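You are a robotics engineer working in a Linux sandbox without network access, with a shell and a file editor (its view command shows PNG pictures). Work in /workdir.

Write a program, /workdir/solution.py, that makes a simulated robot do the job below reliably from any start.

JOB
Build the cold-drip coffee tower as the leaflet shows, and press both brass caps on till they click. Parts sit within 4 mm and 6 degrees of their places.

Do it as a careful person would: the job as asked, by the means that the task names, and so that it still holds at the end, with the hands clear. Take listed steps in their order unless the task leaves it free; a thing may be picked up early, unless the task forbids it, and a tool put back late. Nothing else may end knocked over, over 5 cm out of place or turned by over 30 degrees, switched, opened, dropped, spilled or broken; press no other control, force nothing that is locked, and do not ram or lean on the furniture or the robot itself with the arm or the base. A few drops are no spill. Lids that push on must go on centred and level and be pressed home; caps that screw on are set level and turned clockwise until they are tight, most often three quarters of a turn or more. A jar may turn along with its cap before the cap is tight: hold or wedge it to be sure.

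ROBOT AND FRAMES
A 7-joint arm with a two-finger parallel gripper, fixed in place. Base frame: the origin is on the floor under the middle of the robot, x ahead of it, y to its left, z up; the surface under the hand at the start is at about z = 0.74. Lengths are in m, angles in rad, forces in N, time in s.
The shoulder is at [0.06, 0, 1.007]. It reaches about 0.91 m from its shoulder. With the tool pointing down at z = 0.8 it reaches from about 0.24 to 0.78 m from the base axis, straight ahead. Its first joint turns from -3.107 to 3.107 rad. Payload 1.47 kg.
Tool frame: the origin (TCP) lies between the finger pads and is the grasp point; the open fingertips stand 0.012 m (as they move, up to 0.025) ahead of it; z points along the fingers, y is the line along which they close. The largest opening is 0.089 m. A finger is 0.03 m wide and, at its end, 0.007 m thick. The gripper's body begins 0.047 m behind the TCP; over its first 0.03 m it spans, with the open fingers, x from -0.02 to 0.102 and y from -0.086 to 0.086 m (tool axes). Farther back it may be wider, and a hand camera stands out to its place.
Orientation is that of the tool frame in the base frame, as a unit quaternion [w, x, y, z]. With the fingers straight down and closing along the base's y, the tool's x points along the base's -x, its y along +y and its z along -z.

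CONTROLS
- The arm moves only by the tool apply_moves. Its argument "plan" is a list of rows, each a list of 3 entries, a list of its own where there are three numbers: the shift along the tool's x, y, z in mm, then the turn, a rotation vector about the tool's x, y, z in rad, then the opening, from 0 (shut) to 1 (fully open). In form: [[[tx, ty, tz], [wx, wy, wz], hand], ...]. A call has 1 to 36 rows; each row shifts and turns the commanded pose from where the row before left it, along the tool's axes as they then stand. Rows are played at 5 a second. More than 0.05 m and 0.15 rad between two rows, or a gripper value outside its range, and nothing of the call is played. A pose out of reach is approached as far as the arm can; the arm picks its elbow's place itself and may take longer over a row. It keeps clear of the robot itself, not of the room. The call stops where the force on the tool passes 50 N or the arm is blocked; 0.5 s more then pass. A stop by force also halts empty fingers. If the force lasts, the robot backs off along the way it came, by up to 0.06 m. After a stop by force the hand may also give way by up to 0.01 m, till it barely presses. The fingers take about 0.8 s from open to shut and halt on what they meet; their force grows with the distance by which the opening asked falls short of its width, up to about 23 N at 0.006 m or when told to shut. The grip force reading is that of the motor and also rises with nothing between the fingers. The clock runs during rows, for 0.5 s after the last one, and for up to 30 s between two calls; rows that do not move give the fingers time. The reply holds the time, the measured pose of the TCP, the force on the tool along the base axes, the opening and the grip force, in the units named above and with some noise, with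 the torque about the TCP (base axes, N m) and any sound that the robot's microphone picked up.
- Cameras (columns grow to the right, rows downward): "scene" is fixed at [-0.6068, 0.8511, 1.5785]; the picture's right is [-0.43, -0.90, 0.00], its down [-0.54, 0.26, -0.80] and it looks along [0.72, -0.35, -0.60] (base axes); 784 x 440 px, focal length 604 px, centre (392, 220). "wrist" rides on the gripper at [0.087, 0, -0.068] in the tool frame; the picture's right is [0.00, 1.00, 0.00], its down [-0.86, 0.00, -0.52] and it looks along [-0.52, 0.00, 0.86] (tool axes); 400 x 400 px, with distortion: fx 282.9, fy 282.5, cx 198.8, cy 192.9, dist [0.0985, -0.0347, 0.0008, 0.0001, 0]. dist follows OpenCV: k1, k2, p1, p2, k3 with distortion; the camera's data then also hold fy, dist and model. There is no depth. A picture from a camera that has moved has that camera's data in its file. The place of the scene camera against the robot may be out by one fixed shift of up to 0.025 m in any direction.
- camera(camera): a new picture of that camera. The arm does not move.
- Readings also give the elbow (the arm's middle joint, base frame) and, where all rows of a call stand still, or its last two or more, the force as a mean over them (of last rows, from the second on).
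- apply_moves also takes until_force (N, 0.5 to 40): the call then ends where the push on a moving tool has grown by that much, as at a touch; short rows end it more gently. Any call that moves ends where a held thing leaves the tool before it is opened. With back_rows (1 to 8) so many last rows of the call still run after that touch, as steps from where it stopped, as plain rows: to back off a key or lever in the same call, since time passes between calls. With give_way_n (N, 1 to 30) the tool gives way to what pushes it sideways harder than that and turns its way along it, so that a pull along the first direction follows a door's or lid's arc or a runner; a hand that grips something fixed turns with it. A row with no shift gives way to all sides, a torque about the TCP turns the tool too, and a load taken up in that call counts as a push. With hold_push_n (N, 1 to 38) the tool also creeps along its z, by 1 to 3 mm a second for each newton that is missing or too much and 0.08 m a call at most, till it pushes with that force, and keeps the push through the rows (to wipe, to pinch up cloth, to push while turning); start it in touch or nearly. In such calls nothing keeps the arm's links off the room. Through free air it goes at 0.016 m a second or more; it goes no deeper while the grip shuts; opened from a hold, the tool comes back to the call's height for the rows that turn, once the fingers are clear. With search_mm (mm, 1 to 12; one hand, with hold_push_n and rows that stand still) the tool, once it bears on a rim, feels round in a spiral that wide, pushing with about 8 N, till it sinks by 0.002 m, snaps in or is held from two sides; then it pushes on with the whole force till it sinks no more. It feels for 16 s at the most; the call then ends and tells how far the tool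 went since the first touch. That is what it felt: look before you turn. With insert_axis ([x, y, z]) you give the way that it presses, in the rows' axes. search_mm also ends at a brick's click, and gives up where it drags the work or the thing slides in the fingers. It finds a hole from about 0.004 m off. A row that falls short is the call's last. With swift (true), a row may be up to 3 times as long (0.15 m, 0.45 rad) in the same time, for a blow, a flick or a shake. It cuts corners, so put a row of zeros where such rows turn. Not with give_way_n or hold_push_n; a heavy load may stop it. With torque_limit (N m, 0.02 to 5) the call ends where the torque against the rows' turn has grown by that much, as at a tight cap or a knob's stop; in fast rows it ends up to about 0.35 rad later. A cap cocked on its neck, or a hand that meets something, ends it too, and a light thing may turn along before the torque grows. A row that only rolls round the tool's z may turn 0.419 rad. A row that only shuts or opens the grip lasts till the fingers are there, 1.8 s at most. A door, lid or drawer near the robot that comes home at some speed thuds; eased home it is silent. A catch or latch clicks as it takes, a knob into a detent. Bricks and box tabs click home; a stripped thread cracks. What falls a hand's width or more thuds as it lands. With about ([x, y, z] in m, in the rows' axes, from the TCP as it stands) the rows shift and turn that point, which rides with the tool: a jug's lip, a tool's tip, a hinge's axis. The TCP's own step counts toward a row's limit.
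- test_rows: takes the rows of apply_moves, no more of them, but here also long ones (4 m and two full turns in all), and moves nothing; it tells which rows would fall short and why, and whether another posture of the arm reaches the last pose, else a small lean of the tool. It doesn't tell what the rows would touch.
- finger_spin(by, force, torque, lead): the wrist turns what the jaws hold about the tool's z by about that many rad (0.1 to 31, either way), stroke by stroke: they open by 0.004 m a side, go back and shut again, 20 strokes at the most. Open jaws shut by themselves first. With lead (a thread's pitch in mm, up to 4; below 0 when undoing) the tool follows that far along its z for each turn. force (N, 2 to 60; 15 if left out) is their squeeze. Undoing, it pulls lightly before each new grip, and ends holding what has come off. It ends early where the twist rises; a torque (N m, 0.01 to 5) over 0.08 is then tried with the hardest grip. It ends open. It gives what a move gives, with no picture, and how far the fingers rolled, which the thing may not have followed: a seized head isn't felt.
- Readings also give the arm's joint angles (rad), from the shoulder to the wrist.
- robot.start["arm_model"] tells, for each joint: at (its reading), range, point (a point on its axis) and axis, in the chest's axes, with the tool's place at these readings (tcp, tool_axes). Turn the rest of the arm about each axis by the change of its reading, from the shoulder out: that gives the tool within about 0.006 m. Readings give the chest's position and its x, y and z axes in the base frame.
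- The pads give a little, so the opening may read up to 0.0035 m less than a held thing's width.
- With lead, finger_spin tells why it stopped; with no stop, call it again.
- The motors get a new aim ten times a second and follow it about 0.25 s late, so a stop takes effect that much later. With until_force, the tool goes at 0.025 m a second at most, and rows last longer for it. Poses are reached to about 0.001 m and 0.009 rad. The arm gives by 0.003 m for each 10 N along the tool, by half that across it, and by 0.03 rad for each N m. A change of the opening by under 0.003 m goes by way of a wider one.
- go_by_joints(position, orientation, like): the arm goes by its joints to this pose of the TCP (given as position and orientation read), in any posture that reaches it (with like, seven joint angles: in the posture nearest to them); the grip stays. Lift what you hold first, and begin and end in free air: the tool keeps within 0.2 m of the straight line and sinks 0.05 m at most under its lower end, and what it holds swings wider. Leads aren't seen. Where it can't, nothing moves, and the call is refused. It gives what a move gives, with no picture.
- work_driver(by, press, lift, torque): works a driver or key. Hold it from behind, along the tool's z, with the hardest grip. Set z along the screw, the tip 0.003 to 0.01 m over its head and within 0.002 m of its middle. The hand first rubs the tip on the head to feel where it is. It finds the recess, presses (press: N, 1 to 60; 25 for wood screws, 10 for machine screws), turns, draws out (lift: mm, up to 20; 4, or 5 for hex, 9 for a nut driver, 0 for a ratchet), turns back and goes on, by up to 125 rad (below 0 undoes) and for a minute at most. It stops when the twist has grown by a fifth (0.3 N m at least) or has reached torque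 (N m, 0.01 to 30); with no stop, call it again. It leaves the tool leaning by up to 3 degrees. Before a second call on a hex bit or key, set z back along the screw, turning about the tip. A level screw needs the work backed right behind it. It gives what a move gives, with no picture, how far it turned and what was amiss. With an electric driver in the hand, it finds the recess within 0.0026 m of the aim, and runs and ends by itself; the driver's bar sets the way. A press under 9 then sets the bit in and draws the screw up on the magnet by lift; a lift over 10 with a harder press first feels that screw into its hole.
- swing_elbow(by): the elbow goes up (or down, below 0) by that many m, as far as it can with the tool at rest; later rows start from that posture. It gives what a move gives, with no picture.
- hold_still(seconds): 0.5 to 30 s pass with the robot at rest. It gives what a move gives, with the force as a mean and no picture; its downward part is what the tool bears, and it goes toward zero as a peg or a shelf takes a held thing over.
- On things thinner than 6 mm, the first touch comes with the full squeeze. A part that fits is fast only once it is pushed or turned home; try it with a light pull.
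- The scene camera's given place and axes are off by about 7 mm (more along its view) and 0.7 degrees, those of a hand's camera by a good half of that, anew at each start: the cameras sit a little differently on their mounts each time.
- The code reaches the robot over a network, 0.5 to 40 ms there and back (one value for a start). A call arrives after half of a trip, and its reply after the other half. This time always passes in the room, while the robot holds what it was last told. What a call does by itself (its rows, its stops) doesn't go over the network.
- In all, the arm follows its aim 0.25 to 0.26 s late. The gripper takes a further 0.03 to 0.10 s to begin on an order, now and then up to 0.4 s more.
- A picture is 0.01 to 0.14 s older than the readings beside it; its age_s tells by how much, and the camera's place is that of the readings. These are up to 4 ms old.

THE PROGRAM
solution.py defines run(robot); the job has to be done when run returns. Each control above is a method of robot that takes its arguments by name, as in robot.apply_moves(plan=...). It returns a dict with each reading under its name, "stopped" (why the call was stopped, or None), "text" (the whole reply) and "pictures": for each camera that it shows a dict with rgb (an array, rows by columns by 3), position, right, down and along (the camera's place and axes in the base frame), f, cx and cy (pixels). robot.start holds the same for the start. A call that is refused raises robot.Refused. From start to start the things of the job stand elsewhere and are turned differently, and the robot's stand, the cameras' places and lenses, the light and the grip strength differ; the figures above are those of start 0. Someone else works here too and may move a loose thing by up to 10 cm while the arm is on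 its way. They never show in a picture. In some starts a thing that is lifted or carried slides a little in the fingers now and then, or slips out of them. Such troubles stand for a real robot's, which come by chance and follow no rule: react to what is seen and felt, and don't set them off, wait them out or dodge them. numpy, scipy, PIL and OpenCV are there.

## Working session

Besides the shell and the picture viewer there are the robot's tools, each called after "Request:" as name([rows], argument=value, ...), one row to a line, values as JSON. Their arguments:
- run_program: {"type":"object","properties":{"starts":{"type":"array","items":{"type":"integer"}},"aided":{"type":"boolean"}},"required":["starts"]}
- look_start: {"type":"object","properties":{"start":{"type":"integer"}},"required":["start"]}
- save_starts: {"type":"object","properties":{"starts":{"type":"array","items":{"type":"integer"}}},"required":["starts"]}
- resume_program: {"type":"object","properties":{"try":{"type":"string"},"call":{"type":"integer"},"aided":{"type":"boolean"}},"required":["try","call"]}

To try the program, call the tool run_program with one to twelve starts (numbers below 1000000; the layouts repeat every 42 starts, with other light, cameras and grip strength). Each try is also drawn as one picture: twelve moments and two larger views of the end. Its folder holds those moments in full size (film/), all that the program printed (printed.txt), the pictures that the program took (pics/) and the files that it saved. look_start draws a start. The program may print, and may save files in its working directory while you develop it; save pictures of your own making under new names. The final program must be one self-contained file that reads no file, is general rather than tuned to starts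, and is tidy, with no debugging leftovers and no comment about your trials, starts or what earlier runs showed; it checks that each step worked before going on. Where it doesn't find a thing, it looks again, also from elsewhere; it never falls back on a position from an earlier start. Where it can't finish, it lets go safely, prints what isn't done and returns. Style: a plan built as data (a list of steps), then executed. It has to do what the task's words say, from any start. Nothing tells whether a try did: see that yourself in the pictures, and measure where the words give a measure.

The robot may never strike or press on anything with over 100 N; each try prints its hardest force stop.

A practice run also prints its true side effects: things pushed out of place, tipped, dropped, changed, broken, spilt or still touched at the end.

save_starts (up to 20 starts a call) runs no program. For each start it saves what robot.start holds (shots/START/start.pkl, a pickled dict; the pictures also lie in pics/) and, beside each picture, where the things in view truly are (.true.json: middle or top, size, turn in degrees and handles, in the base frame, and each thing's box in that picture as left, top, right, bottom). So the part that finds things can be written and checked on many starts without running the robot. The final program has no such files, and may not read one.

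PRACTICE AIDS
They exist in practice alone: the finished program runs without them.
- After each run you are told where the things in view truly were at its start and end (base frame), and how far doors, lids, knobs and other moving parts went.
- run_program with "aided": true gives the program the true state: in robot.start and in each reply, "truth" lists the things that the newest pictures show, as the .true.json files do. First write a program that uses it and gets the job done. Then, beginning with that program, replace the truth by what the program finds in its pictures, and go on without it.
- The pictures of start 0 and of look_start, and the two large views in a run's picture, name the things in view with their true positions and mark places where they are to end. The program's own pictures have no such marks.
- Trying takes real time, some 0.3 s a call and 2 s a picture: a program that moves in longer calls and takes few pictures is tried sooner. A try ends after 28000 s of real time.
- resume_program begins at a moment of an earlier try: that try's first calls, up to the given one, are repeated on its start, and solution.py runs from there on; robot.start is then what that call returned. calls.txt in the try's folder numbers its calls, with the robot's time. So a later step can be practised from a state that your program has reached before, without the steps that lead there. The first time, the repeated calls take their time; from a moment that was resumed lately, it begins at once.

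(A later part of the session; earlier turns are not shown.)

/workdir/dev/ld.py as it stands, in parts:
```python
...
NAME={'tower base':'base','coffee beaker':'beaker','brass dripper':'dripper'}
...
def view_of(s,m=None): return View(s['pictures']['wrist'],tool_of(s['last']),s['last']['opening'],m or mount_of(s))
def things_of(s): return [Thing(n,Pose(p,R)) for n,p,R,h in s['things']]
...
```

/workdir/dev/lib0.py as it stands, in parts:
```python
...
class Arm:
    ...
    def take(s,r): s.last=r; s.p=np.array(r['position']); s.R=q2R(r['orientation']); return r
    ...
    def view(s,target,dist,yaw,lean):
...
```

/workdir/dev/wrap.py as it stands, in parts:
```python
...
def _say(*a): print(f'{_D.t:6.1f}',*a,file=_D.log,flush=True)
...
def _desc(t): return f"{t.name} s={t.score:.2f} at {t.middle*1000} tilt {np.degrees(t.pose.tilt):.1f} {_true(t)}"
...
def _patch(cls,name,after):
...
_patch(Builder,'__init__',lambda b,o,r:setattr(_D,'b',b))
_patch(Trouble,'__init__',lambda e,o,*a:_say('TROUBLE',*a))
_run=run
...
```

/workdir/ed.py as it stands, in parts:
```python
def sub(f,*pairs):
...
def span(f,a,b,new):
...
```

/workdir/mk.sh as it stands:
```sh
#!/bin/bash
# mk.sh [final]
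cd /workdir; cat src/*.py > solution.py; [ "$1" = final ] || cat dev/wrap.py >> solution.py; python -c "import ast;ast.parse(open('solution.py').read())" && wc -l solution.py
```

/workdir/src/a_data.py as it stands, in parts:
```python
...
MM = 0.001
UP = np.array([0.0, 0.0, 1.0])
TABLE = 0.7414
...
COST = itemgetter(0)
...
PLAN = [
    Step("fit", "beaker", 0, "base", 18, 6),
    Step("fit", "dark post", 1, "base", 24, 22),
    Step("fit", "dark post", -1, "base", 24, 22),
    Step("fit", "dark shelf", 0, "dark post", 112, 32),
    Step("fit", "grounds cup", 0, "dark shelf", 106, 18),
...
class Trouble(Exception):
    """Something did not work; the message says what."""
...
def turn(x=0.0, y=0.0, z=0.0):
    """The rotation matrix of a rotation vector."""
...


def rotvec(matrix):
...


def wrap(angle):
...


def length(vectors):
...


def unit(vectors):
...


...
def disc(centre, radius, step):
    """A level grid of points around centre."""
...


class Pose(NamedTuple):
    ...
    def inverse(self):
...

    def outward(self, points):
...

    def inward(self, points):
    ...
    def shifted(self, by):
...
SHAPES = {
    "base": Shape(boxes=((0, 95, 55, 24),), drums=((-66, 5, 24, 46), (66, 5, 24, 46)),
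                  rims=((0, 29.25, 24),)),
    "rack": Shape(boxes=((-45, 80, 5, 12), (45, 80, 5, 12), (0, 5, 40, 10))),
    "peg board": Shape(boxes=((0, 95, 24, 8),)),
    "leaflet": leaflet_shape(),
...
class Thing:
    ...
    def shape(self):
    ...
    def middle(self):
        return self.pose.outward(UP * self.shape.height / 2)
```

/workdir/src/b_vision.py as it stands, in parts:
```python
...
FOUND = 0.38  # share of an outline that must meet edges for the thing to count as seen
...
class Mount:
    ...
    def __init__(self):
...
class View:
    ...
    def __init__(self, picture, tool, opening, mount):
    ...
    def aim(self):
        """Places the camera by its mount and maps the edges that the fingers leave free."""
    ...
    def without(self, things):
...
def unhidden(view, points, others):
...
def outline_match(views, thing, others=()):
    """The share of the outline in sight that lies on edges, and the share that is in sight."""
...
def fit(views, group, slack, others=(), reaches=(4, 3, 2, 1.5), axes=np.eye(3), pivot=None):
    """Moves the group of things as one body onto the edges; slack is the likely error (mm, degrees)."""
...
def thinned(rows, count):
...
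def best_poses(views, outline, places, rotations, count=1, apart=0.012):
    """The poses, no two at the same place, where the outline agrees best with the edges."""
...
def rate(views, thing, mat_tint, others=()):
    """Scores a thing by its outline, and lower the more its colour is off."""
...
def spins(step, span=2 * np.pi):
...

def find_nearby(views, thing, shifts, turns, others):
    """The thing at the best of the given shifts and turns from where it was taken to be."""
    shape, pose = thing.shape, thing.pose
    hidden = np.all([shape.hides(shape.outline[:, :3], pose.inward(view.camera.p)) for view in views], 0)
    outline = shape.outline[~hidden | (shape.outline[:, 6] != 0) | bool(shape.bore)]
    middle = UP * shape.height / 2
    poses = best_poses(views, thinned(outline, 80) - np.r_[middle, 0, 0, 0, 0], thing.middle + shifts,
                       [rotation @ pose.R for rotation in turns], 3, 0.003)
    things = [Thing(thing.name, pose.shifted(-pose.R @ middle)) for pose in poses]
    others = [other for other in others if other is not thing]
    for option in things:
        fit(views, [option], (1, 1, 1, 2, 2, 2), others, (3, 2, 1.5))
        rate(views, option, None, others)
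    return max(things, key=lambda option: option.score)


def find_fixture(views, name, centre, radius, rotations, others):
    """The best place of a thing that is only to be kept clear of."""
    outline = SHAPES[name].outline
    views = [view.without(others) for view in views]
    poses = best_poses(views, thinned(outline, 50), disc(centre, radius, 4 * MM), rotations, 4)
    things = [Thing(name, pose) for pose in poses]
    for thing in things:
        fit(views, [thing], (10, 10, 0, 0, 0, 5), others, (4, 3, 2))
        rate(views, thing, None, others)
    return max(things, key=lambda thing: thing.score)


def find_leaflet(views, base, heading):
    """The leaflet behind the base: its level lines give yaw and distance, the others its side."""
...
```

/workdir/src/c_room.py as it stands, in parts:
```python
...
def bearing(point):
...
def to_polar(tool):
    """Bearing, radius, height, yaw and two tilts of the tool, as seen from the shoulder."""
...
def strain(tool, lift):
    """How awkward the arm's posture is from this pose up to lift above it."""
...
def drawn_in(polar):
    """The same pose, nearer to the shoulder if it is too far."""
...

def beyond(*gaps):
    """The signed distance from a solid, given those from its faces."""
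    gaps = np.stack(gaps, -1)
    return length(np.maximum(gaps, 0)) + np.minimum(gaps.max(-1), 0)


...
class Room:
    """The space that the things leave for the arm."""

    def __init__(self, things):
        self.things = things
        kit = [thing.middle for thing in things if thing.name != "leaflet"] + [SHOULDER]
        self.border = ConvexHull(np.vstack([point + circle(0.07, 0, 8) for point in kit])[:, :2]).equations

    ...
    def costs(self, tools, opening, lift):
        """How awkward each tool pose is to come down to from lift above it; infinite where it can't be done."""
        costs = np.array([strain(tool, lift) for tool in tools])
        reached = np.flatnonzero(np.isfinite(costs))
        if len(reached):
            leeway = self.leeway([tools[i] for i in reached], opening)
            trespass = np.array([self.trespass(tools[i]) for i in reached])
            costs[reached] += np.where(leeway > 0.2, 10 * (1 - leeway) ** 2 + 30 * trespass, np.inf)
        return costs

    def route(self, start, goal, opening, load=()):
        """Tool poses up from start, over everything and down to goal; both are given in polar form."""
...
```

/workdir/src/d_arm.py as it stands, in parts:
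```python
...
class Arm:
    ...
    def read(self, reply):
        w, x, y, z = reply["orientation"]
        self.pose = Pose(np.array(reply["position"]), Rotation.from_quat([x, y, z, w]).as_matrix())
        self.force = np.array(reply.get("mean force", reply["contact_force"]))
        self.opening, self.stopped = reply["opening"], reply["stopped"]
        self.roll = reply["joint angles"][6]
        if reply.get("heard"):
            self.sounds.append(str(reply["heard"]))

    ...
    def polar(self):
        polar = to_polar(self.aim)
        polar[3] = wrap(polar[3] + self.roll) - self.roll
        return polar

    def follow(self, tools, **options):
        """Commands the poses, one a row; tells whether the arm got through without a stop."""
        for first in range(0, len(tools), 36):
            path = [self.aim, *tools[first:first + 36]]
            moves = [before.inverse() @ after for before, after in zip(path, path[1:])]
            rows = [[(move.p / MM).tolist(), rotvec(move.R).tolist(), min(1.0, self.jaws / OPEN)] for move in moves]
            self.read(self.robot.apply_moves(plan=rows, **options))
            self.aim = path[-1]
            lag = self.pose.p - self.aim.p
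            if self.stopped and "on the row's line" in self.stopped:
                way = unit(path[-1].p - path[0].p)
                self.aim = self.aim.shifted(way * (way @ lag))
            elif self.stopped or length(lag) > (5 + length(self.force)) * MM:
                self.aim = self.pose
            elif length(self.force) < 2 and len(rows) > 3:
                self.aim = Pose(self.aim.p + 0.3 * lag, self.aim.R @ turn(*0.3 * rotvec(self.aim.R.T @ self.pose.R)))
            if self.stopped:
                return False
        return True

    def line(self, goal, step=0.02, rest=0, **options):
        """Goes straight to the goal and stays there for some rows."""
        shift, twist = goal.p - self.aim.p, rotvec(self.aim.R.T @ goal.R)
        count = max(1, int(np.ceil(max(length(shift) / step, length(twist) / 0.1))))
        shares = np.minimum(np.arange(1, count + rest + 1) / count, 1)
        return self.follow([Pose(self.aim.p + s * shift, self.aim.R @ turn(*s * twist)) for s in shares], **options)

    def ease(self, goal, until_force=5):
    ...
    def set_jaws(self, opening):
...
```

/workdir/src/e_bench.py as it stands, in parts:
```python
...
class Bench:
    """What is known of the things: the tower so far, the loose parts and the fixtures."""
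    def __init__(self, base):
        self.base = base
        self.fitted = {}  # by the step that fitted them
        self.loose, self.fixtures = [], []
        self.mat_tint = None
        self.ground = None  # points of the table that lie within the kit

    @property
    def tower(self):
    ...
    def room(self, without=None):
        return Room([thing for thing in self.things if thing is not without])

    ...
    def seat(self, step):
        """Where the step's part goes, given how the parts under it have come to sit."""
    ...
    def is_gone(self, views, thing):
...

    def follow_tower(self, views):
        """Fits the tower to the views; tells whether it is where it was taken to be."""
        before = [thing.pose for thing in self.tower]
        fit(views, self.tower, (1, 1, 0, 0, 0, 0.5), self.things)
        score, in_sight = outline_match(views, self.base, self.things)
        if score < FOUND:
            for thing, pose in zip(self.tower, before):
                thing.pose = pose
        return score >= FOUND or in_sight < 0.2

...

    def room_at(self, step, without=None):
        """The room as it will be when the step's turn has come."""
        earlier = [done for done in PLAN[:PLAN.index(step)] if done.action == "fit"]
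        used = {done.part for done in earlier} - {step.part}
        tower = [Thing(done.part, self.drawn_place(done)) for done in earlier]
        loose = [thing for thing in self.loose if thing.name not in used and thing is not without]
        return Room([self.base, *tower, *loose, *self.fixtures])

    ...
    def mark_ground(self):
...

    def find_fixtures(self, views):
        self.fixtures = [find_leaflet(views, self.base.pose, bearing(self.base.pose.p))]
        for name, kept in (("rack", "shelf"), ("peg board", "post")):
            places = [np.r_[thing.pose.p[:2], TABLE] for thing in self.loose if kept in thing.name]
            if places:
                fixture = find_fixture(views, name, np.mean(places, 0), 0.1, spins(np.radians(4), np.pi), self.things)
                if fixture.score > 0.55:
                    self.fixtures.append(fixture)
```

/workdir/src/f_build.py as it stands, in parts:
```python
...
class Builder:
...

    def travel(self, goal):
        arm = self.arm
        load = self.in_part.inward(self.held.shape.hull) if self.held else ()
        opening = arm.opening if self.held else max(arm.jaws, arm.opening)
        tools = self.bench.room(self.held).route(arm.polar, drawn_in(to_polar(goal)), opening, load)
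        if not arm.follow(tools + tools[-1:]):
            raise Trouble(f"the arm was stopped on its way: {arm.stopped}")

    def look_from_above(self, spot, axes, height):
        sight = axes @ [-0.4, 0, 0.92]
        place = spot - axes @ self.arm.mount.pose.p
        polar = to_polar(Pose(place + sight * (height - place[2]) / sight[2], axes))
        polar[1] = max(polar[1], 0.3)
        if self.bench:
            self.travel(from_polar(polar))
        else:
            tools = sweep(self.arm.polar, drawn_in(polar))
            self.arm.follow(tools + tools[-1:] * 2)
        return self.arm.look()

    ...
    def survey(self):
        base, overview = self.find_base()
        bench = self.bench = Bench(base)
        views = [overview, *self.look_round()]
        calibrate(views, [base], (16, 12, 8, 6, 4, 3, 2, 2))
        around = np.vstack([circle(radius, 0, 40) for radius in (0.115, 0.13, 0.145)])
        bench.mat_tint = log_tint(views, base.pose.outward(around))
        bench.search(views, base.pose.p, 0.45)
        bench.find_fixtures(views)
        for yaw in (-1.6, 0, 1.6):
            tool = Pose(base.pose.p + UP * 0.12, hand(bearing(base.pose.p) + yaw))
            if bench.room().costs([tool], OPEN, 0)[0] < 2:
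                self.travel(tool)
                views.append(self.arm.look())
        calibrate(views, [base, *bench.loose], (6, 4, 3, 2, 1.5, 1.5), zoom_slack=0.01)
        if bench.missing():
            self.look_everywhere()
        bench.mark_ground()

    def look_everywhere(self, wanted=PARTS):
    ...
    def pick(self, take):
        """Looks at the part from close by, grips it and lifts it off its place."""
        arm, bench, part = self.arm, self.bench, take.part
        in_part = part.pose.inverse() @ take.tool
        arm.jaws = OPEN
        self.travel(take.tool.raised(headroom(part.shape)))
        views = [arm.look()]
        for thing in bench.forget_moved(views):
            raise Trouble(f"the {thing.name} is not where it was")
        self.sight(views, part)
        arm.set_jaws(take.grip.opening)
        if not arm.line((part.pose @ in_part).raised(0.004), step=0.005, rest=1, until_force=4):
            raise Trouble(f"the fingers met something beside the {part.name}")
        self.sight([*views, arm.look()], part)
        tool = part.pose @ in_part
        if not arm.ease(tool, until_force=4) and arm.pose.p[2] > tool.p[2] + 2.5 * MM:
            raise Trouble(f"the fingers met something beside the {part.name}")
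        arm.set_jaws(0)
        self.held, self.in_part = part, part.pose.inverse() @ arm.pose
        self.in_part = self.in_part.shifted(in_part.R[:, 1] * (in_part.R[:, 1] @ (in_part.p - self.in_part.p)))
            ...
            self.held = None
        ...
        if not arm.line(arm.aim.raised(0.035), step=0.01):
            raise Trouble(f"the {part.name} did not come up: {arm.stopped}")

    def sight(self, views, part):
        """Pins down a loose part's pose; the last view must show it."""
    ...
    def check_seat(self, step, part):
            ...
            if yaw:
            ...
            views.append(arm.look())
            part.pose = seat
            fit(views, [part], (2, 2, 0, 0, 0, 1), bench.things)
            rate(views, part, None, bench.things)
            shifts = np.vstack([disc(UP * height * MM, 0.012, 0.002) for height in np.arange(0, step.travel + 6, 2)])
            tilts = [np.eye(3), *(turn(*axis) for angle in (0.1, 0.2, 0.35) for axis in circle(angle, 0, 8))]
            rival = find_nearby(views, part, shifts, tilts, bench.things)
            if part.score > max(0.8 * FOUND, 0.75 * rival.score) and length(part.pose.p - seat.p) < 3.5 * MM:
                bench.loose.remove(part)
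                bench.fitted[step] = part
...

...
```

View /workdir/v/a.png

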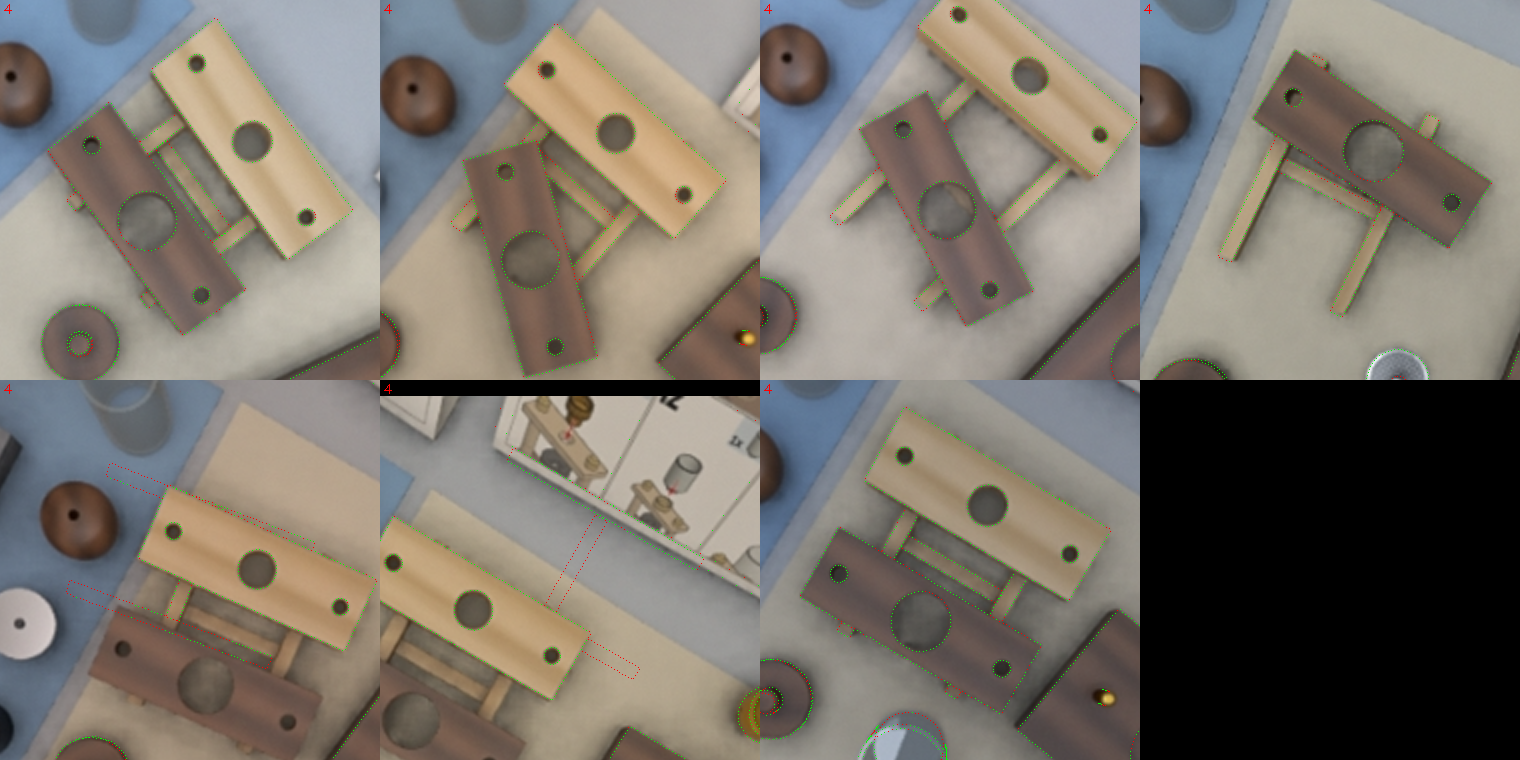

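```bash
cd /workdir && rm -f e_tmp.py && cat > e1.py <<'E'
from ed import *
# vision
sub('src/b_vision.py','''def find_nearby(views, thing, shifts, turns, others):
    """The thing at the best of the given shifts and turns from where it was taken to be."""''','''def find_nearby(views, thing, shifts, turns, others, slack=(1, 1, 1, 2, 2, 2)):
    """The thing at the best of the given shifts and turns from where it was taken to be."""''',
'fit(views, [option], (1, 1, 1, 2, 2, 2), others, (3, 2, 1.5))','fit(views, [option], slack, others, (3, 2, 1.5))',
'''def find_fixture(views, name, centre, radius, rotations, others):
    """The best place of a thing that is only to be kept clear of."""
    outline = SHAPES[name].outline
    views = [view.without(others) for view in views]
    poses = best_poses(views, thinned(outline, 50), disc(centre, radius, 4 * MM), rotations, 4)''',
'''def find_stand(views, name, parts, others):
    """The best place, near the parts that are kept on it, of a stand."""
    views = [view.without(others) for view in views]
    places = np.vstack([disc(np.r_[part.pose.p[:2], TABLE], 0.07, 4 * MM) for part in parts])
    poses = best_poses(views, thinned(SHAPES[name].outline, 50), places, spins(np.radians(4), np.pi), 4)''')
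# bench
span('src/e_bench.py','    def find_fixtures',None,'''    def find_stands(self, views):
        for name, kept in (("rack", "shelf"), ("peg board", "dark post")):
            parts = [thing for thing in self.loose if kept in thing.name]
            stand = parts and find_stand(views, name, parts, self.things)
            if stand and stand.score > 0.5:
                self.fixtures.append(stand)


''')
span('src/e_bench.py','    def follow_tower','    def room_at','''    def move_tower(self, pose):
        shift = pose @ self.base.pose.inverse()
        for thing in self.tower:
            thing.pose = shift @ thing.pose

    def follow_tower(self, views):
        """Fits the tower to the views; tells whether it is where it was taken to be."""
        before = self.base.pose
        fit(views, self.tower, (1, 1, 0, 0, 0, 0.5), self.things)
        self.base.score, in_sight = outline_match(views, self.base, self.things)
        if self.base.score < FOUND:
            self.move_tower(before)
        return self.base.score >= FOUND or in_sight < 0.2

    def refind_tower(self, views):
        """Finds the tower after a shift, and forgets its newest parts if they have come off."""
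        before = self.base.pose
        outline = np.vstack([thing.outline_in(before) for thing in self.tower])
        outline = thinned(outline[unhidden(views[-1], before.outward(outline[:, :3]), self.tower)], 80)
        options = []
        for pose in [before, *best_poses(views, outline, disc(before.p, 0.13, 3 * MM),
                                         [turn(z=angle) @ before.R for angle in np.radians(np.arange(-88, 91, 2))], 4)]:
            self.move_tower(pose)
            self.follow_tower(views)
            options.append((-self.base.score, self.base.pose))
        cost, pose = min(options, key=COST)
        self.move_tower(pose if -cost > FOUND else before)
        while -cost > FOUND and self.fitted and self.is_gone(views, self.tower[-1]):
            self.fitted.popitem()

''')
sub('src/a_data.py','''        return self.pose.outward(UP * self.shape.height / 2)
''','''        return self.pose.outward(UP * self.shape.height / 2)

    def outline_in(self, frame):
        pose, rows = frame.inverse() @ self.pose, self.shape.outline
        return np.c_[pose.outward(rows[:, :3]), rows[:, 3:6] @ pose.R.T, rows[:, 6]]
''')
sub('src/e_bench.py','''        self.ground = None  # points of the table that lie within the kit
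''','''        self.ground = None  # points of the table that lie within the kit
        self.snags = []  # tool poses at which a grip has failed
''','return Room([thing for thing in self.things if thing is not without])','return Room([thing for thing in self.things if thing is not without], self.snags)')
sub('src/c_room.py','''    def __init__(self, things):
        self.things = things
''','''    def __init__(self, things, snags=()):
        self.things, self.snags = things, snags
''','''        costs = np.array([strain(tool, lift) for tool in tools])
''','''        costs = np.array([strain(tool, lift) + 3 * sum(is_near(tool, snag) for snag in self.snags) for tool in tools])
''','''def beyond(*gaps):''','''def is_near(tool, other):
    return length(tool.p - other.p) < 0.012 and abs(tool.R[:, 1] @ other.R[:, 1]) > 0.9


def beyond(*gaps):''')
# arm
span('src/d_arm.py','            lag = self.pose.p - self.aim.p','    def line','''            lag = self.pose.p - self.aim.p
            if not self.stopped and length(lag) > (6 + length(self.force)) * MM:
                self.stopped = "it fell short"
            if self.stopped:
                way = unit(path[-1].p - path[0].p)
                self.aim = self.aim.shifted(way * (way @ lag)) if "on the row's line" in self.stopped else self.pose
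                return False
            if length(self.force) < 2 and len(rows) > 3:
                self.aim = Pose(self.aim.p + 0.3 * lag, self.aim.R @ turn(*0.3 * rotvec(self.aim.R.T @ self.pose.R)))
        return True

    def untwist(self):
        """Brings the joints back to their plain posture; the tool must be high in free air."""
        like = self.joints * [0, 1, 0, 1, 0, 1, 0] + [self.polar[0], 0, 0, 0, 0, 0, -self.polar[3]]
        x, y, z, w = Rotation.from_matrix(self.pose.R).as_quat().tolist()
        self.read(self.robot.go_by_joints(position=self.pose.p.tolist(), orientation=[w, x, y, z], like=like.tolist()))
        self.aim = self.pose

''')
sub('src/d_arm.py','self.roll = reply["joint angles"][6]','self.joints = np.array(reply["joint angles"])','wrap(polar[3] + self.roll) - self.roll','wrap(polar[3] + self.joints[6]) - self.joints[6]')
# builder
span('src/f_build.py','    def travel(self, goal):','    def look_from_above','''    def travel(self, goal):
        """Goes to the goal over everything; an arm that has wound itself up is unwound on the way."""
        arm = self.arm
        if max(abs(arm.joints[2]), abs(arm.joints[4])) > 1.2:
            self.go_over([arm.polar[0], 0.42, 1.2 if self.held else 1.14, 0, 0, 0])
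            arm.untwist()
        self.go_over(drawn_in(to_polar(goal)))

    def go_over(self, polar):
        arm = self.arm
        load = self.in_part.inward(self.held.shape.hull) if self.held else ()
        opening = arm.opening if self.held else max(arm.jaws, arm.opening)
        tools = self.bench.room(self.held).route(arm.polar, np.array(polar), opening, load)
        if not arm.follow(tools + tools[-1:]):
            raise Trouble(f"the arm was stopped on its way: {arm.stopped}")

''')
sub('src/f_build.py','''        bench.find_fixtures(views)
''','''        bench.fixtures.append(find_leaflet(views, base.pose, bearing(base.pose.p)))
''','''        bench.mark_ground()
''','''        bench.find_stands(views)
        bench.mark_ground()
''','''        arm.set_jaws(take.grip.opening)
        if not arm.line((part''','''        arm.set_jaws(take.grip.opening)
        bench.snags.append(part.pose @ in_part)
        if not arm.line((part''','''            raise Trouble(f"the {part.name} did not come up: {arm.stopped}")
''','''            raise Trouble(f"the {part.name} did not come up: {arm.stopped}")
        bench.snags.clear()
''','''            part.pose = seat
            fit(views, [part], (2, 2, 0, 0, 0, 1), bench.things)
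            rate(views, part, None, bench.things)
''','''            part.pose = seat
            home = find_nearby(views, part, disc(0, 3 * MM, MM), [np.eye(3)], bench.things, (1, 1, 0.05, 0, 0, 1))
''','''            if part.score > max(0.8 * FOUND, 0.75 * rival.score) and length(part.pose.p - seat.p) < 3.5 * MM:
''','''            if home.score > max(0.8 * FOUND, 0.75 * rival.score) and length(home.pose.p - seat.p) < 4.5 * MM:
                part.pose, part.score = home.pose, home.score
''')
sub('dev/wrap.py',"_patch(Trouble,","_patch(Arm,'untwist',lambda a,o:_say('UNTWIST',a.joints*10,a.pose.p*1000,a.stopped))\n_fn=find_nearby\ndef find_nearby(views,t,*a,**k):\n    o=_fn(views,t,*a,**k); _say('    near',_desc(o),'off',(o.pose.p-t.pose.p)*1000); return o\n_patch(Trouble,")
E
python e1.py && rm e1.py && cat > /tmp/t.py <<'E'
exec(open('/workdir/dev/ld.py').read())
S=load('012_start11')
def tr(t,s):
    c=[x for x in s['truth'] if NAME.get(x['name'],x['name'])==t.name]; return (t.middle-c[0]['centre'])*1000 if c else None
T=things_of(S[133]); V=[view_of(S[133])]
b=Bench(T[0]); b.fitted=dict(zip(PLAN,T[1:6])); b.loose=[t for t in T[6:] if t.shape.hold]
part=[t for t in T if t.name=='mesh filter'][0]; part.pose=b.seat(PLAN[5])
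h=find_nearby(V,part,disc(0,3*MM,MM),[np.eye(3)],b.things,(1,1,.05,0,0,1)); print(h.score,(h.pose.p-part.pose.p)*1000,tr(h,S[133]))
for t in b.tower: print(t.name,tr(t,S[133]))
V=[view_of(S[n]) for n in (138,140,142)]
for sh in (0,.01,.05):
    t0=time.time(); b.move_tower(Pose(b.base.pose.p+[sh,-sh,0],turn(z=sh*5)@b.base.pose.R)); b.refind_tower(V); print(b.base.score,tr(b.base,S[140]),len(b.fitted),time.time()-t0)
E
export OMP_NUM_THREADS=1 OPENBLAS_NUM_THREADS=1; python /tmp/t.py; grep -h "SEATED" runs/012_start{6,13,11}/log.txt | cut -c12-150
```

```text
0.85 [-2.54  1.84  0.  ] [-0.21 -0.61  0.4 ]
base [-0.98  0.01  0.4 ]
beaker [-0.56 -0.95 -0.6 ]
dark post [-85.87 100.11  -0.6 ]
dark post [-0.1  -1.27 -0.6 ]
dark shelf [ 0.62 -0.36  0.4 ]
grounds cup [ 1.34 -1.44  0.4 ]
0.12469437652811736 [-1.38  0.55  0.4 ] 5 3.8366012573242188
0.13022113022113022 [-0.93  0.2   0.4 ] 5 3.5813167095184326
0.09290953545232274 [-1.64  0.75  0.4 ] 5 3.7231125831604004
SEATED beaker s=0.93 at [399.7 349.8 798.4] tilt 0.0 dT=[-0.3 -0.2 -0.6] tiltT=0 off [-1.  0. -0.]
SEATED dark post s=0.73 at [351.1 394.7 825.4] tilt 0.0 dT=[-0.9 -0.3 -0.6] tiltT=0 off [-0.5  0.5  0. ]
SEATED dark post s=0.58 at [449.1 305.4 825.4] tilt 0.0 dT=[-0.9 -0.6 -0.6] tiltT=0 off [-0.4  0.1  0. ]
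SEATED dark shelf s=0.91 at [400.8 350.4 859.4] tilt 0.0 dT=[-0.2  0.4  0.4] tiltT=0 off [ 0.   0.6 -0. ]
SEATED grounds cup s=0.75 at [401.4 350.2 874.4] tilt 0.0 dT=[0.4 0.2 0.4] tiltT=0 off [ 0.8  0.5 -0. ]
SEATED mesh filter s=0.77 at [401.7 348.9 885.4] tilt 0.0 dT=[-0.3 -0.1  0.4] tiltT=0 off [ 1.4 -1.   0. ]
SEATED drip ring s=0.91 at [402.  349.7 903.4] tilt 0.0 dT=[-0.  -0.3  0.4] tiltT=0 off [ 1.5  0.3 -0. ]
SEATED pale post s=0.80 at [351.4 394.6 916.4] tilt 0.0 dT=[-0.6 -0.4  0.4] tiltT=0 off [-0.5  0.9  0. ]
SEATED pale post s=0.78 at [449.  305.8 916.4] tilt 0.0 dT=[-0.  -0.2 -0.6] tiltT=0 off [-0.3  0.2  0. ]
SEATED pale shelf s=0.93 at [400.  350.6 951.4] tilt 0.0 dT=[-0.   0.6  0.4] tiltT=0 off [-0.4  0.8  0. ]
SEATED brass cap s=0.84 at [351.6 394.4 965.9] tilt 0.0 dT=[-0.4 -0.6 -0.1] tiltT=0 off [-0.   0.8  0. ]
SEATED brass cap s=0.83 at [448.7 306.2 965.9] tilt 0.0 dT=[-0.3  0.2 -0.1] tiltT=0 off [-0.8  0.3  0. ]
SEATED dripper s=0.88 at [400.  350.9 955.4] tilt 0.0 dT=[-0.  -0.1  0.4] tiltT=0 off [-0.8  1.3  0. ]
SEATED water flask s=0.76 at [399.9 350.8 998.4] tilt 0.0 dT=[-0.1 -0.2  0.4] tiltT=0 off [-0.7  1.4 -0. ]
SEATED flask lid s=0.71 at [ 400.5  351.5 1043.4] tilt 0.0 dT=[-0.5  0.5  1.4] tiltT=0 off [ 0.1  1.9 -0. ]
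SEATED beaker s=0.91 at [328.8 439.8 798.4] tilt 0.0 dT=[-0.2 -0.2 -0.6] tiltT=0 off [ 0.8 -0.3  0. ]
SEATED dark post s=0.57 at [379.7 480.9 825.4] tilt 0.0 dT=[-0.3 -0.1 -0.6] tiltT=0 off [ 0.3 -0.1  0. ]
SEATED dark post s=0.53 at [276.1 398.3 825.4] tilt 0.0 dT=[ 0.1 -0.7 -0.6] tiltT=0 off [-0.4 -0.7 -0. ]
SEATED dark shelf s=0.82 at [328.5 440.  859.4] tilt 0.0 dT=[-0.5  0.  -0.6] tiltT=0 off [ 0.3 -0.2 -0. ]
SEATED grounds cup s=0.76 at [328.  440.6 874.4] tilt 0.0 dT=[ 0.  -0.4 -0.6] tiltT=0 off [-0.   0.7 -0. ]
SEATED mesh filter s=0.71 at [328.  441.1 885.4] tilt 0.0 dT=[0.  0.1 0.4] tiltT=0 off [0.  0.8 0. ]
SEATED drip ring s=0.88 at [328.3 440.9 903.4] tilt 0.0 dT=[-0.7 -0.1  0.4] tiltT=0 off [ 0.1  1.1 -0. ]
SEATED pale post s=0.82 at [379.2 480.4 916.4] tilt 0.0 dT=[-0.8 -0.6  0.4] tiltT=0 off [-0.2 -0.5  0. ]
SEATED pale post s=0.69 at [276.  398.9 916.4] tilt 0.0 dT=[ 0.  -0.1  0.4] tiltT=0 off [-0.5 -0.3 -0. ]
SEATED pale shelf s=0.95 at [327.9 440.  951.4] tilt 0.0 dT=[-0.1  0.  -0.6] tiltT=0 off [-0.5 -0.2  0. ]
SEATED brass cap s=0.72 at [379.7 481.1 965.9] tilt 0.0 dT=[-0.3  0.1 -0.1] tiltT=0 off [-0.6  0.1  0. ]
SEATED brass cap s=0.77 at [276.4 398.4 965.9] tilt 0.0 dT=[-0.6 -0.6 -0.1] tiltT=0 off [-0.6 -1.   0. ]
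SEATED dripper s=0.81 at [327.4 439.7 955.4] tilt 0.0 dT=[-0.6 -0.3  0.4] tiltT=0 off [-1.3 -0.5  0. ]
SEATED water flask s=0.76 at [328.9 440.3 998.4] tilt 0.0 dT=[-0.1  0.3  0.4] tiltT=0 off [ 0.1  0.3 -0. ]
SEATED flask lid s=0.67 at [ 328.6  440.8 1043.4] tilt 0.0 dT=[-0.4  0.8  1.4] tiltT=0 off [ 0.   0.9 -0. ]
SEATED beaker s=0.90 at [323.4 479.1 798.4] tilt 0.0 dT=[-0.6 -0.9 -0.6] tiltT=0 off [0.4 0.  0. ]
SEATED dark post s=0.55 at [280.  529.  825.4] tilt 0.0 dT=[-1.  -1.  -0.6] tiltT=0 off [-0.3 -0.3  0. ]
SEATED dark post s=0.52 at [365.5 427.9 825.4] tilt 0.0 dT=[-0.5 -1.1 -0.6] tiltT=0 off [ 0.3 -0.8  0. ]
SEATED dark shelf s=0.81 at [323.3 477.9 859.4] tilt 0.0 dT=[ 0.3 -0.1 -0.6] tiltT=0 off [ 0.6 -1.4 -0. ]
SEATED grounds cup s=0.62 at [324.1 477.7 874.4] tilt 0.0 dT=[ 0.1 -0.3  0.4] tiltT=0 off [ 1.3 -1.4 -0. ]
```

```bash
cd /workdir && ./mk.sh && cat > sumlog.sh <<'E'
#!/bin/bash
# sumlog.sh NNN : troubles and oddities of a run batch
for d in runs/$1_start*; do echo "-- $d"; grep -h -E "TROUBLE|TRUTH MOVED|REFUSED|UNTWIST|Error|mount|HEARD|LOWER.*False" $d/log.txt | sed -E 's/ p=.*HEARD/ HEARD/' | grep -v "HEARD.*snap" | head -${2:-8} | cut -c1-170; done
E
chmod +x sumlog.sh
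```

```text
1600 solution.py
```

Request:
run_program(starts=[4,11,8,9,14,15], aided=true)

```text
start 4: the program ran to its end; ended at 506 s after 309 calls; force stops 0; side effects: none; picture: runs/013_start4/film.png
truly, at the start (base frame, m): tower base middle [0.283, 0.596, 0.764], turned -151.0 degrees; coffee beaker middle [0.039, 0.56, 0.781], turned 116.0 degrees; dark post middle [0.408, 0.367, 0.809], turned -42.0 degrees; pale post middle [0.475, 0.441, 0.8], turned -42.0 degrees; dark post middle [0.441, 0.404, 0.809], turned -42.0 degrees; pale post middle [0.509, 0.478, 0.8], turned -42.0 degrees; dark shelf middle [0.131, 0.743, 0.759], turned -50.0 degrees; pale shelf middle [0.202, 0.801, 0.759], turned -50.0 degrees; grounds cup middle [0.105, 0.505, 0.769], turned -56.0 degrees; mesh filter middle [0.208, 0.448, 0.756], turned 169.0 degrees; drip ring middle [0.264, 0.367, 0.75], turned -155.0 degrees; brass dripper middle [0.382, 0.479, 0.76], turned -90.0 degrees; water flask middle [0.437, 0.535, 0.779], turned -37.0 degrees; flask lid middle [0.087, 0.652, 0.755], turned -75.0 degrees; brass cap middle [0.289, 0.28, 0.75], turned -107.0 degrees; brass cap middle [0.322, 0.437, 0.75], turned -166.0 degrees
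truly, at the end (base frame, m): tower base middle [0.283, 0.596, 0.764], turned -151.0 degrees; coffee beaker middle [0.283, 0.597, 0.798], turned 105.0 degrees; dark post middle [0.226, 0.563, 0.826], turned -23.0 degrees; pale post middle [0.34, 0.628, 0.916], turned -23.0 degrees; pale post middle [0.226, 0.564, 0.916], turned -93.0 degrees; dark shelf middle [0.284, 0.596, 0.859], turned -151.0 degrees; pale shelf middle [0.283, 0.596, 0.951], turned -150.0 degrees; grounds cup middle [0.285, 0.596, 0.874], turned -67.0 degrees; drip ring middle [0.286, 0.596, 0.903], turned -146.0 degrees; brass dripper middle [0.283, 0.597, 0.955], turned -81.0 degrees; water flask middle [0.283, 0.597, 0.998], turned 89.0 degrees; flask lid middle [0.282, 0.597, 1.042], turned -65.0 degrees; brass cap middle [0.226, 0.564, 0.966], turned -88.0 degrees; brass cap middle [0.34, 0.628, 0.966], turned -156.0 degrees
t 506.4 pics 75 cpu 43

start 11: the program ran to its end; ended at 673 s after 400 calls; force stops 0; side effects: none; picture: runs/013_start11/film.png
truly, at the start (base frame, m): tower base middle [0.324, 0.479, 0.764], turned -50.0 degrees; coffee beaker middle [0.077, 0.48, 0.781], turned -102.0 degrees; dark post middle [0.439, 0.275, 0.809], turned -41.0 degrees; pale post middle [0.505, 0.35, 0.8], turned -41.0 degrees; dark post middle [0.472, 0.312, 0.809], turned -41.0 degrees; pale post middle [0.539, 0.387, 0.8], turned -41.0 degrees; dark shelf middle [0.135, 0.602, 0.759], turned 99.0 degrees; pale shelf middle [0.206, 0.685, 0.759], turned -48.0 degrees; grounds cup middle [0.201, 0.414, 0.769], turned -63.0 degrees; mesh filter middle [0.215, 0.315, 0.756], turned 148.0 degrees; drip ring middle [0.363, 0.189, 0.75], turned 109.0 degrees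; brass dripper middle [0.499, 0.229, 0.759], turned -78.0 degrees; water flask middle [0.656, 0.386, 0.777], turned 75.0 degrees; flask lid middle [-0.001, 0.553, 0.755], turned -47.0 degrees; brass cap middle [0.262, 0.359, 0.75], turned 37.0 degrees; brass cap middle [0.46, 0.393, 0.75], turned -27.0 degrees
truly, at the end (base frame, m): tower base middle [0.324, 0.479, 0.764], turned -50.0 degrees; coffee beaker middle [0.324, 0.48, 0.798], turned -131.0 degrees; dark post middle [0.366, 0.429, 0.826], turned -30.0 degrees; pale post middle [0.281, 0.53, 0.916], turned -10.0 degrees; dark post middle [0.281, 0.53, 0.826], turned -11.0 degrees; pale post middle [0.367, 0.429, 0.916], turned -10.0 degrees; dark shelf middle [0.324, 0.48, 0.859], turned 130.0 degrees; pale shelf middle [0.323, 0.48, 0.951], turned 130.0 degrees; grounds cup middle [0.325, 0.48, 0.874], turned -103.0 degrees; drip ring middle [0.325, 0.479, 0.903], turned 139.0 degrees; brass dripper middle [0.323, 0.479, 0.955], turned -65.0 degrees; water flask middle [0.323, 0.48, 0.998], turned 95.0 degrees; flask lid middle [0.085, 0.451, 0.755], turned 23.0 degrees; brass cap middle [0.367, 0.429, 0.966], turned 97.0 degrees; brass cap middle [0.281, 0.53, 0.966], turned 47.0 degrees; coffee tower leaflet middle [0.506, 0.626, 0.873], turned -43.0 degrees
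fit brass cap: the tower is not as it was
fit brass cap: the tower is not as it was
fit flask lid: the tower is not as it was
fit flask lid: the tower is not as it was
fit flask lid: the tower is not as it was
 simplex
  - use 'En'  to specify a maximum roundoff error less than 5.5e+108.
  - trace execution with 'T3' to see the determinant for each point.

If the input is lower dimensional:
  - use 'QJ' to joggle the input and make it full dimensional
  - use 'Qbk:0Bk:0' to delete coordinate k from the input.  You should
    pick the coordinate with the least range.  The hull will have the
    correct topology.
  - determine the flat containing the points, rotate the points
    into a coordinate plane, and delete the other coordinates.
  - add one or more points to make the input full dimensional.


t 672.6 pics 104 cpu 69

start 8: the program ran to its end; ended at 505 s after 279 calls; force stops 0; side effects: none; picture: runs/013_start8/film.png
truly, at the start (base frame, m): tower base middle [0.4, 0.495, 0.764], turned -43.0 degrees; coffee beaker middle [0.219, 0.526, 0.781], turned 22.0 degrees; dark post middle [0.546, 0.299, 0.809], turned -48.0 degrees; pale post middle [0.621, 0.365, 0.8], turned -48.0 degrees; dark post middle [0.583, 0.332, 0.809], turned -48.0 degrees; pale post middle [0.658, 0.398, 0.8], turned -48.0 degrees; dark shelf middle [0.248, 0.651, 0.759], turned -36.0 degrees; pale shelf middle [0.405, 0.694, 0.755], turned 142.0 degrees; grounds cup middle [0.464, 0.216, 0.769], turned -101.0 degrees; mesh filter middle [0.295, 0.446, 0.756], turned -171.0 degrees; drip ring middle [0.377, 0.36, 0.75], turned -45.0 degrees; brass dripper middle [0.611, 0.462, 0.76], turned -49.0 degrees; water flask middle [0.479, 0.337, 0.779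], turned 125.0 degrees; flask lid middle [0.17, 0.595, 0.755], turned -45.0 degrees; brass cap middle [0.492, 0.551, 0.75], turned -178.0 degrees; brass cap middle [0.322, 0.286, 0.75], turned 169.0 degrees
truly, at the end (base frame, m): tower base middle [0.4, 0.495, 0.764], turned -43.0 degrees; coffee beaker middle [0.4, 0.496, 0.799], turned 9.0 degrees; dark post middle [0.448, 0.45, 0.826], turned -32.0 degrees; pale post middle [0.351, 0.54, 0.917], turned -51.0 degrees; dark post middle [0.351, 0.54, 0.826], turned -21.0 degrees; pale post middle [0.581, 0.428, 0.753], turned -101.0 degrees; dark shelf middle [0.4, 0.494, 0.86], turned 137.0 degrees; pale shelf middle [0.265, 0.376, 0.747], turned 135.0 degrees; grounds cup middle [0.401, 0.495, 0.875], turned -87.0 degrees; mesh filter middle [0.401, 0.495, 0.886], turned 46.0 degrees; drip ring middle [0.4, 0.494, 0.904], turned 6.0 degrees; brass dripper middle [0.611, 0.462, 0.76], turned -49.0 degrees; water flask middle [0.479, 0.337, 0.779], turned 125.0 degrees; flask lid middle [0.17, 0.595, 0.755], turned -45.0 degrees; brass cap middle [0.386, 0.255, 0.75], turned -164.0 degrees; brass cap middle [0.322, 0.286, 0.75], turned 169.0 degrees
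fit pale post: the arm was stopped on its way: stopped in row 12: the held thing left the tool; the commanded pose is now the measured one
fit pale post: the pale post can't be reached
fit pale post: the pale post can't be reached
fit pale post: the pale post can't be reached
fit pale post: the pale post can't be reached
fit pale post: the pale post can't be reached
fit pale post: the pale post can't be reached
~~^^^^^^^^^^^^^^^^^^^^^^^^^^^^^^^^^^^^^^^^^^^^^^^^^^^^^^^^^^^^^^
  File "solution.py", line 1180, in look_from_above
    self.travel(from_polar(polar))
    ~~~~~~~~~~~^^^^^^^^^^^^^^^^^^^
  File "solution.py", line 1164, in travel
    self.go_over(drawn_in(to_polar(goal)))
    ~~~~~~~~~~~~^^^^^^^^^^^^^^^^^^^^^^^^^^
  File "solution.py", line 1170, in go_over
    tools = self.bench.room(self.held).route(arm.polar, np.array(polar), opening, load)
  File "solution.py", line 824, in route
    lack, _, legs = min(options)
                    ~~~^^^^^^^^^
ValueError: min() iterable argument is empty

t 505.1 pics 85 cpu 70

start 9: the program ran to its end; ended at 430 s after 233 calls; force stops 0; side effects: none; picture: runs/013_start9/film.png
truly, at the start (base frame, m): tower base middle [0.298, 0.538, 0.764], turned -38.0 degrees; coffee beaker middle [0.289, 0.36, 0.781], turned -62.0 degrees; dark post middle [0.464, 0.332, 0.809], turned -49.0 degrees; pale post middle [0.539, 0.398, 0.8], turned -49.0 degrees; dark post middle [0.501, 0.365, 0.809], turned -49.0 degrees; pale post middle [0.576, 0.431, 0.8], turned -49.0 degrees; dark shelf middle [0.142, 0.695, 0.759], turned -46.0 degrees; pale shelf middle [0.209, 0.759, 0.759], turned -46.0 degrees; grounds cup middle [0.167, 0.452, 0.769], turned 36.0 degrees; mesh filter middle [0.378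, 0.676, 0.756], turned 27.0 degrees; drip ring middle [0.395, 0.278, 0.75], turned -127.0 degrees; brass dripper middle [0.107, 0.533, 0.76], turned 137.0 degrees; water flask middle [0.427, 0.403, 0.779], turned 34.0 degrees; flask lid middle [0.053, 0.662, 0.755], turned -124.0 degrees; brass cap middle [0.233, 0.329, 0.75], turned 135.0 degrees; brass cap middle [0.327, 0.258, 0.75], turned 108.0 degrees
truly, at the end (base frame, m): tower base middle [0.298, 0.538, 0.764], turned -38.0 degrees; coffee beaker middle [0.374, 0.334, 0.77], turned -123.0 degrees; dark post middle [0.464, 0.332, 0.809], turned -49.0 degrees; pale post middle [0.539, 0.398, 0.8], turned -49.0 degrees; dark post middle [0.501, 0.365, 0.809], turned -49.0 degrees; pale post middle [0.576, 0.431, 0.8], turned -49.0 degrees; dark shelf middle [0.142, 0.695, 0.759], turned -46.0 degrees; pale shelf middle [0.209, 0.759, 0.759], turned -46.0 degrees; grounds cup middle [0.167, 0.452, 0.769], turned 36.0 degrees; mesh filter middle [0.378, 0.676, 0.756], turned 27.0 degrees; drip ring middle [0.426, 0.252, 0.75], turned -128.0 degrees; brass dripper middle [0.107, 0.533, 0.76], turned 137.0 degrees; water flask middle [0.427, 0.403, 0.779], turned 34.0 degrees; flask lid middle [0.053, 0.662, 0.755], turned -124.0 degrees; brass cap middle [0.233, 0.329, 0.75], turned 135.0 degrees; brass cap middle [0.327, 0.258, 0.75], turned 108.0 degrees
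fit beaker: the arm was stopped on its way: stopped in row 8: the held thing left the tool; the commanded pose is now the measured one
fit beaker: no beaker is in sight
fit beaker: no beaker is in sight
fit beaker: the beaker is not where it was
fit beaker: the beaker can't be reached
fit beaker: the beaker can't be reached
fit beaker: the beaker can't be reached
fit beaker: the beaker can't be reached
not done: fit beaker
not done: fit dark post
not done: fit dark post
not done: fit dark shelf
not done: fit grounds cup
not done: fit mesh filter
not done: fit drip ring
not done: fit pale post
not done: fit pale post
not done: fit pale shelf
not done: fit brass cap
not done: press brass cap
not done: fit brass cap
not done: press brass cap
not done: fit dripper
not done: fit water flask
not done: fit flask lid
t 429.8 pics 106 cpu 48

start 14: the program ran to its end; ended at 1418 s after 849 calls; force stops 0; side effects: none; picture: runs/013_start14/film.png
truly, at the start (base frame, m): tower base middle [0.303, 0.498, 0.764], turned -138.0 degrees; coffee beaker middle [0.153, 0.584, 0.781], turned 72.0 degrees; dark post middle [0.456, 0.317, 0.809], turned -41.0 degrees; pale post middle [0.522, 0.392, 0.8], turned -41.0 degrees; dark post middle [0.489, 0.354, 0.809], turned -41.0 degrees; pale post middle [0.555, 0.429, 0.8], turned -41.0 degrees; dark shelf middle [0.18, 0.7, 0.759], turned -42.0 degrees; pale shelf middle [0.317, 0.718, 0.756], turned 136.0 degrees; grounds cup middle [0.15, 0.431, 0.769], turned -11.0 degrees; mesh filter middle [0.278, 0.283, 0.756], turned 13.0 degrees; drip ring middle [0.44, 0.444, 0.75], turned -33.0 degrees; brass dripper middle [0.645, 0.527, 0.758], turned -123.0 degrees; water flask middle [0.499, 0.529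, 0.779], turned -116.0 degrees; flask lid middle [0.032, 0.632, 0.755], turned -158.0 degrees; brass cap middle [0.412, 0.575, 0.75], turned 13.0 degrees; brass cap middle [0.385, 0.278, 0.75], turned -72.0 degrees
truly, at the end (base frame, m): tower base middle [0.303, 0.498, 0.764], turned -138.0 degrees; coffee beaker middle [0.304, 0.499, 0.799], turned 53.0 degrees; dark post middle [0.254, 0.454, 0.826], turned -19.0 degrees; pale post middle [0.255, 0.454, 0.917], turned -9.0 degrees; dark post middle [0.352, 0.542, 0.826], turned -18.0 degrees; pale post middle [0.352, 0.542, 0.917], turned -20.0 degrees; dark shelf middle [0.303, 0.498, 0.86], turned 42.0 degrees; pale shelf middle [0.304, 0.497, 0.952], turned 42.0 degrees; grounds cup middle [0.303, 0.497, 0.875], turned -9.0 degrees; drip ring middle [0.303, 0.497, 0.904], turned -11.0 degrees; brass dripper middle [0.658, 0.506, 0.758], turned -134.0 degrees; water flask middle [0.499, 0.529, 0.779], turned -116.0 degrees; flask lid middle [0.032, 0.632, 0.755], turned -158.0 degrees; brass cap middle [0.255, 0.454, 0.967], turned 55.0 degrees; brass cap middle [0.352, 0.542, 0.967], turned -51.0 degrees
fit beaker: the pale shelf is not where it was
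fit brass cap: the arm was stopped on its way: stopped in row 1: the held thing left the tool; the commanded pose is now the measured one
fit dripper: the arm was stopped on its way: stopped in row 2: the held thing left the tool; the commanded pose is now the measured one
fit dripper: no dripper is in sight
fit dripper: no dripper is in sight
fit dripper: no dripper is in sight
fit dripper: no dripper is in sight
fit dripper: no dripper is in sight
fit dripper: no dripper is in sight
fit dripper: no dripper is in sight
not done: fit dripper
not done: fit water flask
not done: fit flask lid
t 1417.8 pics 341 cpu 115

start 15: the program ran to its end; ended at 655 s after 417 calls; force stops 0; side effects: none; picture: runs/013_start15/film.png
truly, at the start (base frame, m): tower base middle [0.378, 0.541, 0.764], turned -45.0 degrees; coffee beaker middle [0.202, 0.486, 0.781], turned 121.0 degrees; dark post middle [0.511, 0.302, 0.809], turned -46.0 degrees; pale post middle [0.583, 0.371, 0.8], turned -46.0 degrees; dark post middle [0.547, 0.336, 0.809], turned -46.0 degrees; pale post middle [0.619, 0.406, 0.8], turned -46.0 degrees; dark shelf middle [0.216, 0.677, 0.759], turned 166.0 degrees; pale shelf middle [0.406, 0.675, 0.754], turned -48.0 degrees; grounds cup middle [0.222, 0.372, 0.767], turned 15.0 degrees; mesh filter middle [0.481, 0.397, 0.756], turned 74.0 degrees; drip ring middle [0.306, 0.441, 0.75], turned 140.0 degrees; brass dripper middle [0.489, 0.575, 0.76], turned 121.0 degrees; water flask middle [0.559, 0.461, 0.779], turned -25.0 degrees; flask lid middle [0.103, 0.575, 0.755], turned -110.0 degrees; brass cap middle [0.356, 0.327, 0.75], turned 164.0 degrees; brass cap middle [0.436, 0.31, 0.75], turned 75.0 degrees
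truly, at the end (base frame, m): tower base middle [0.378, 0.541, 0.764], turned -45.0 degrees; coffee beaker middle [0.379, 0.542, 0.798], turned 128.0 degrees; dark post middle [0.425, 0.494, 0.826], turned -21.0 degrees; pale post middle [0.332, 0.587, 0.916], turned -51.0 degrees; dark post middle [0.332, 0.588, 0.826], turned -5.0 degrees; pale post middle [0.425, 0.495, 0.916], turned -111.0 degrees; dark shelf middle [0.378, 0.541, 0.859], turned -45.0 degrees; pale shelf middle [0.378, 0.541, 0.951], turned 135.0 degrees; grounds cup middle [0.379, 0.54, 0.874], turned 10.0 degrees; drip ring middle [0.379, 0.54, 0.903], turned 94.0 degrees; brass dripper middle [0.378, 0.54, 0.955], turned 47.0 degrees; water flask middle [0.378, 0.541, 0.998], turned 80.0 degrees; flask lid middle [0.378, 0.54, 1.042], turned -56.0 degrees; brass cap middle [0.332, 0.587, 0.966], turned 179.0 degrees; brass cap middle [0.425, 0.495, 0.966], turned 90.0 degrees
fit beaker: the beaker is not where it was
fit dark post: the dark post will not go onto its seat
t 655.0 pics 97 cpu 54
```

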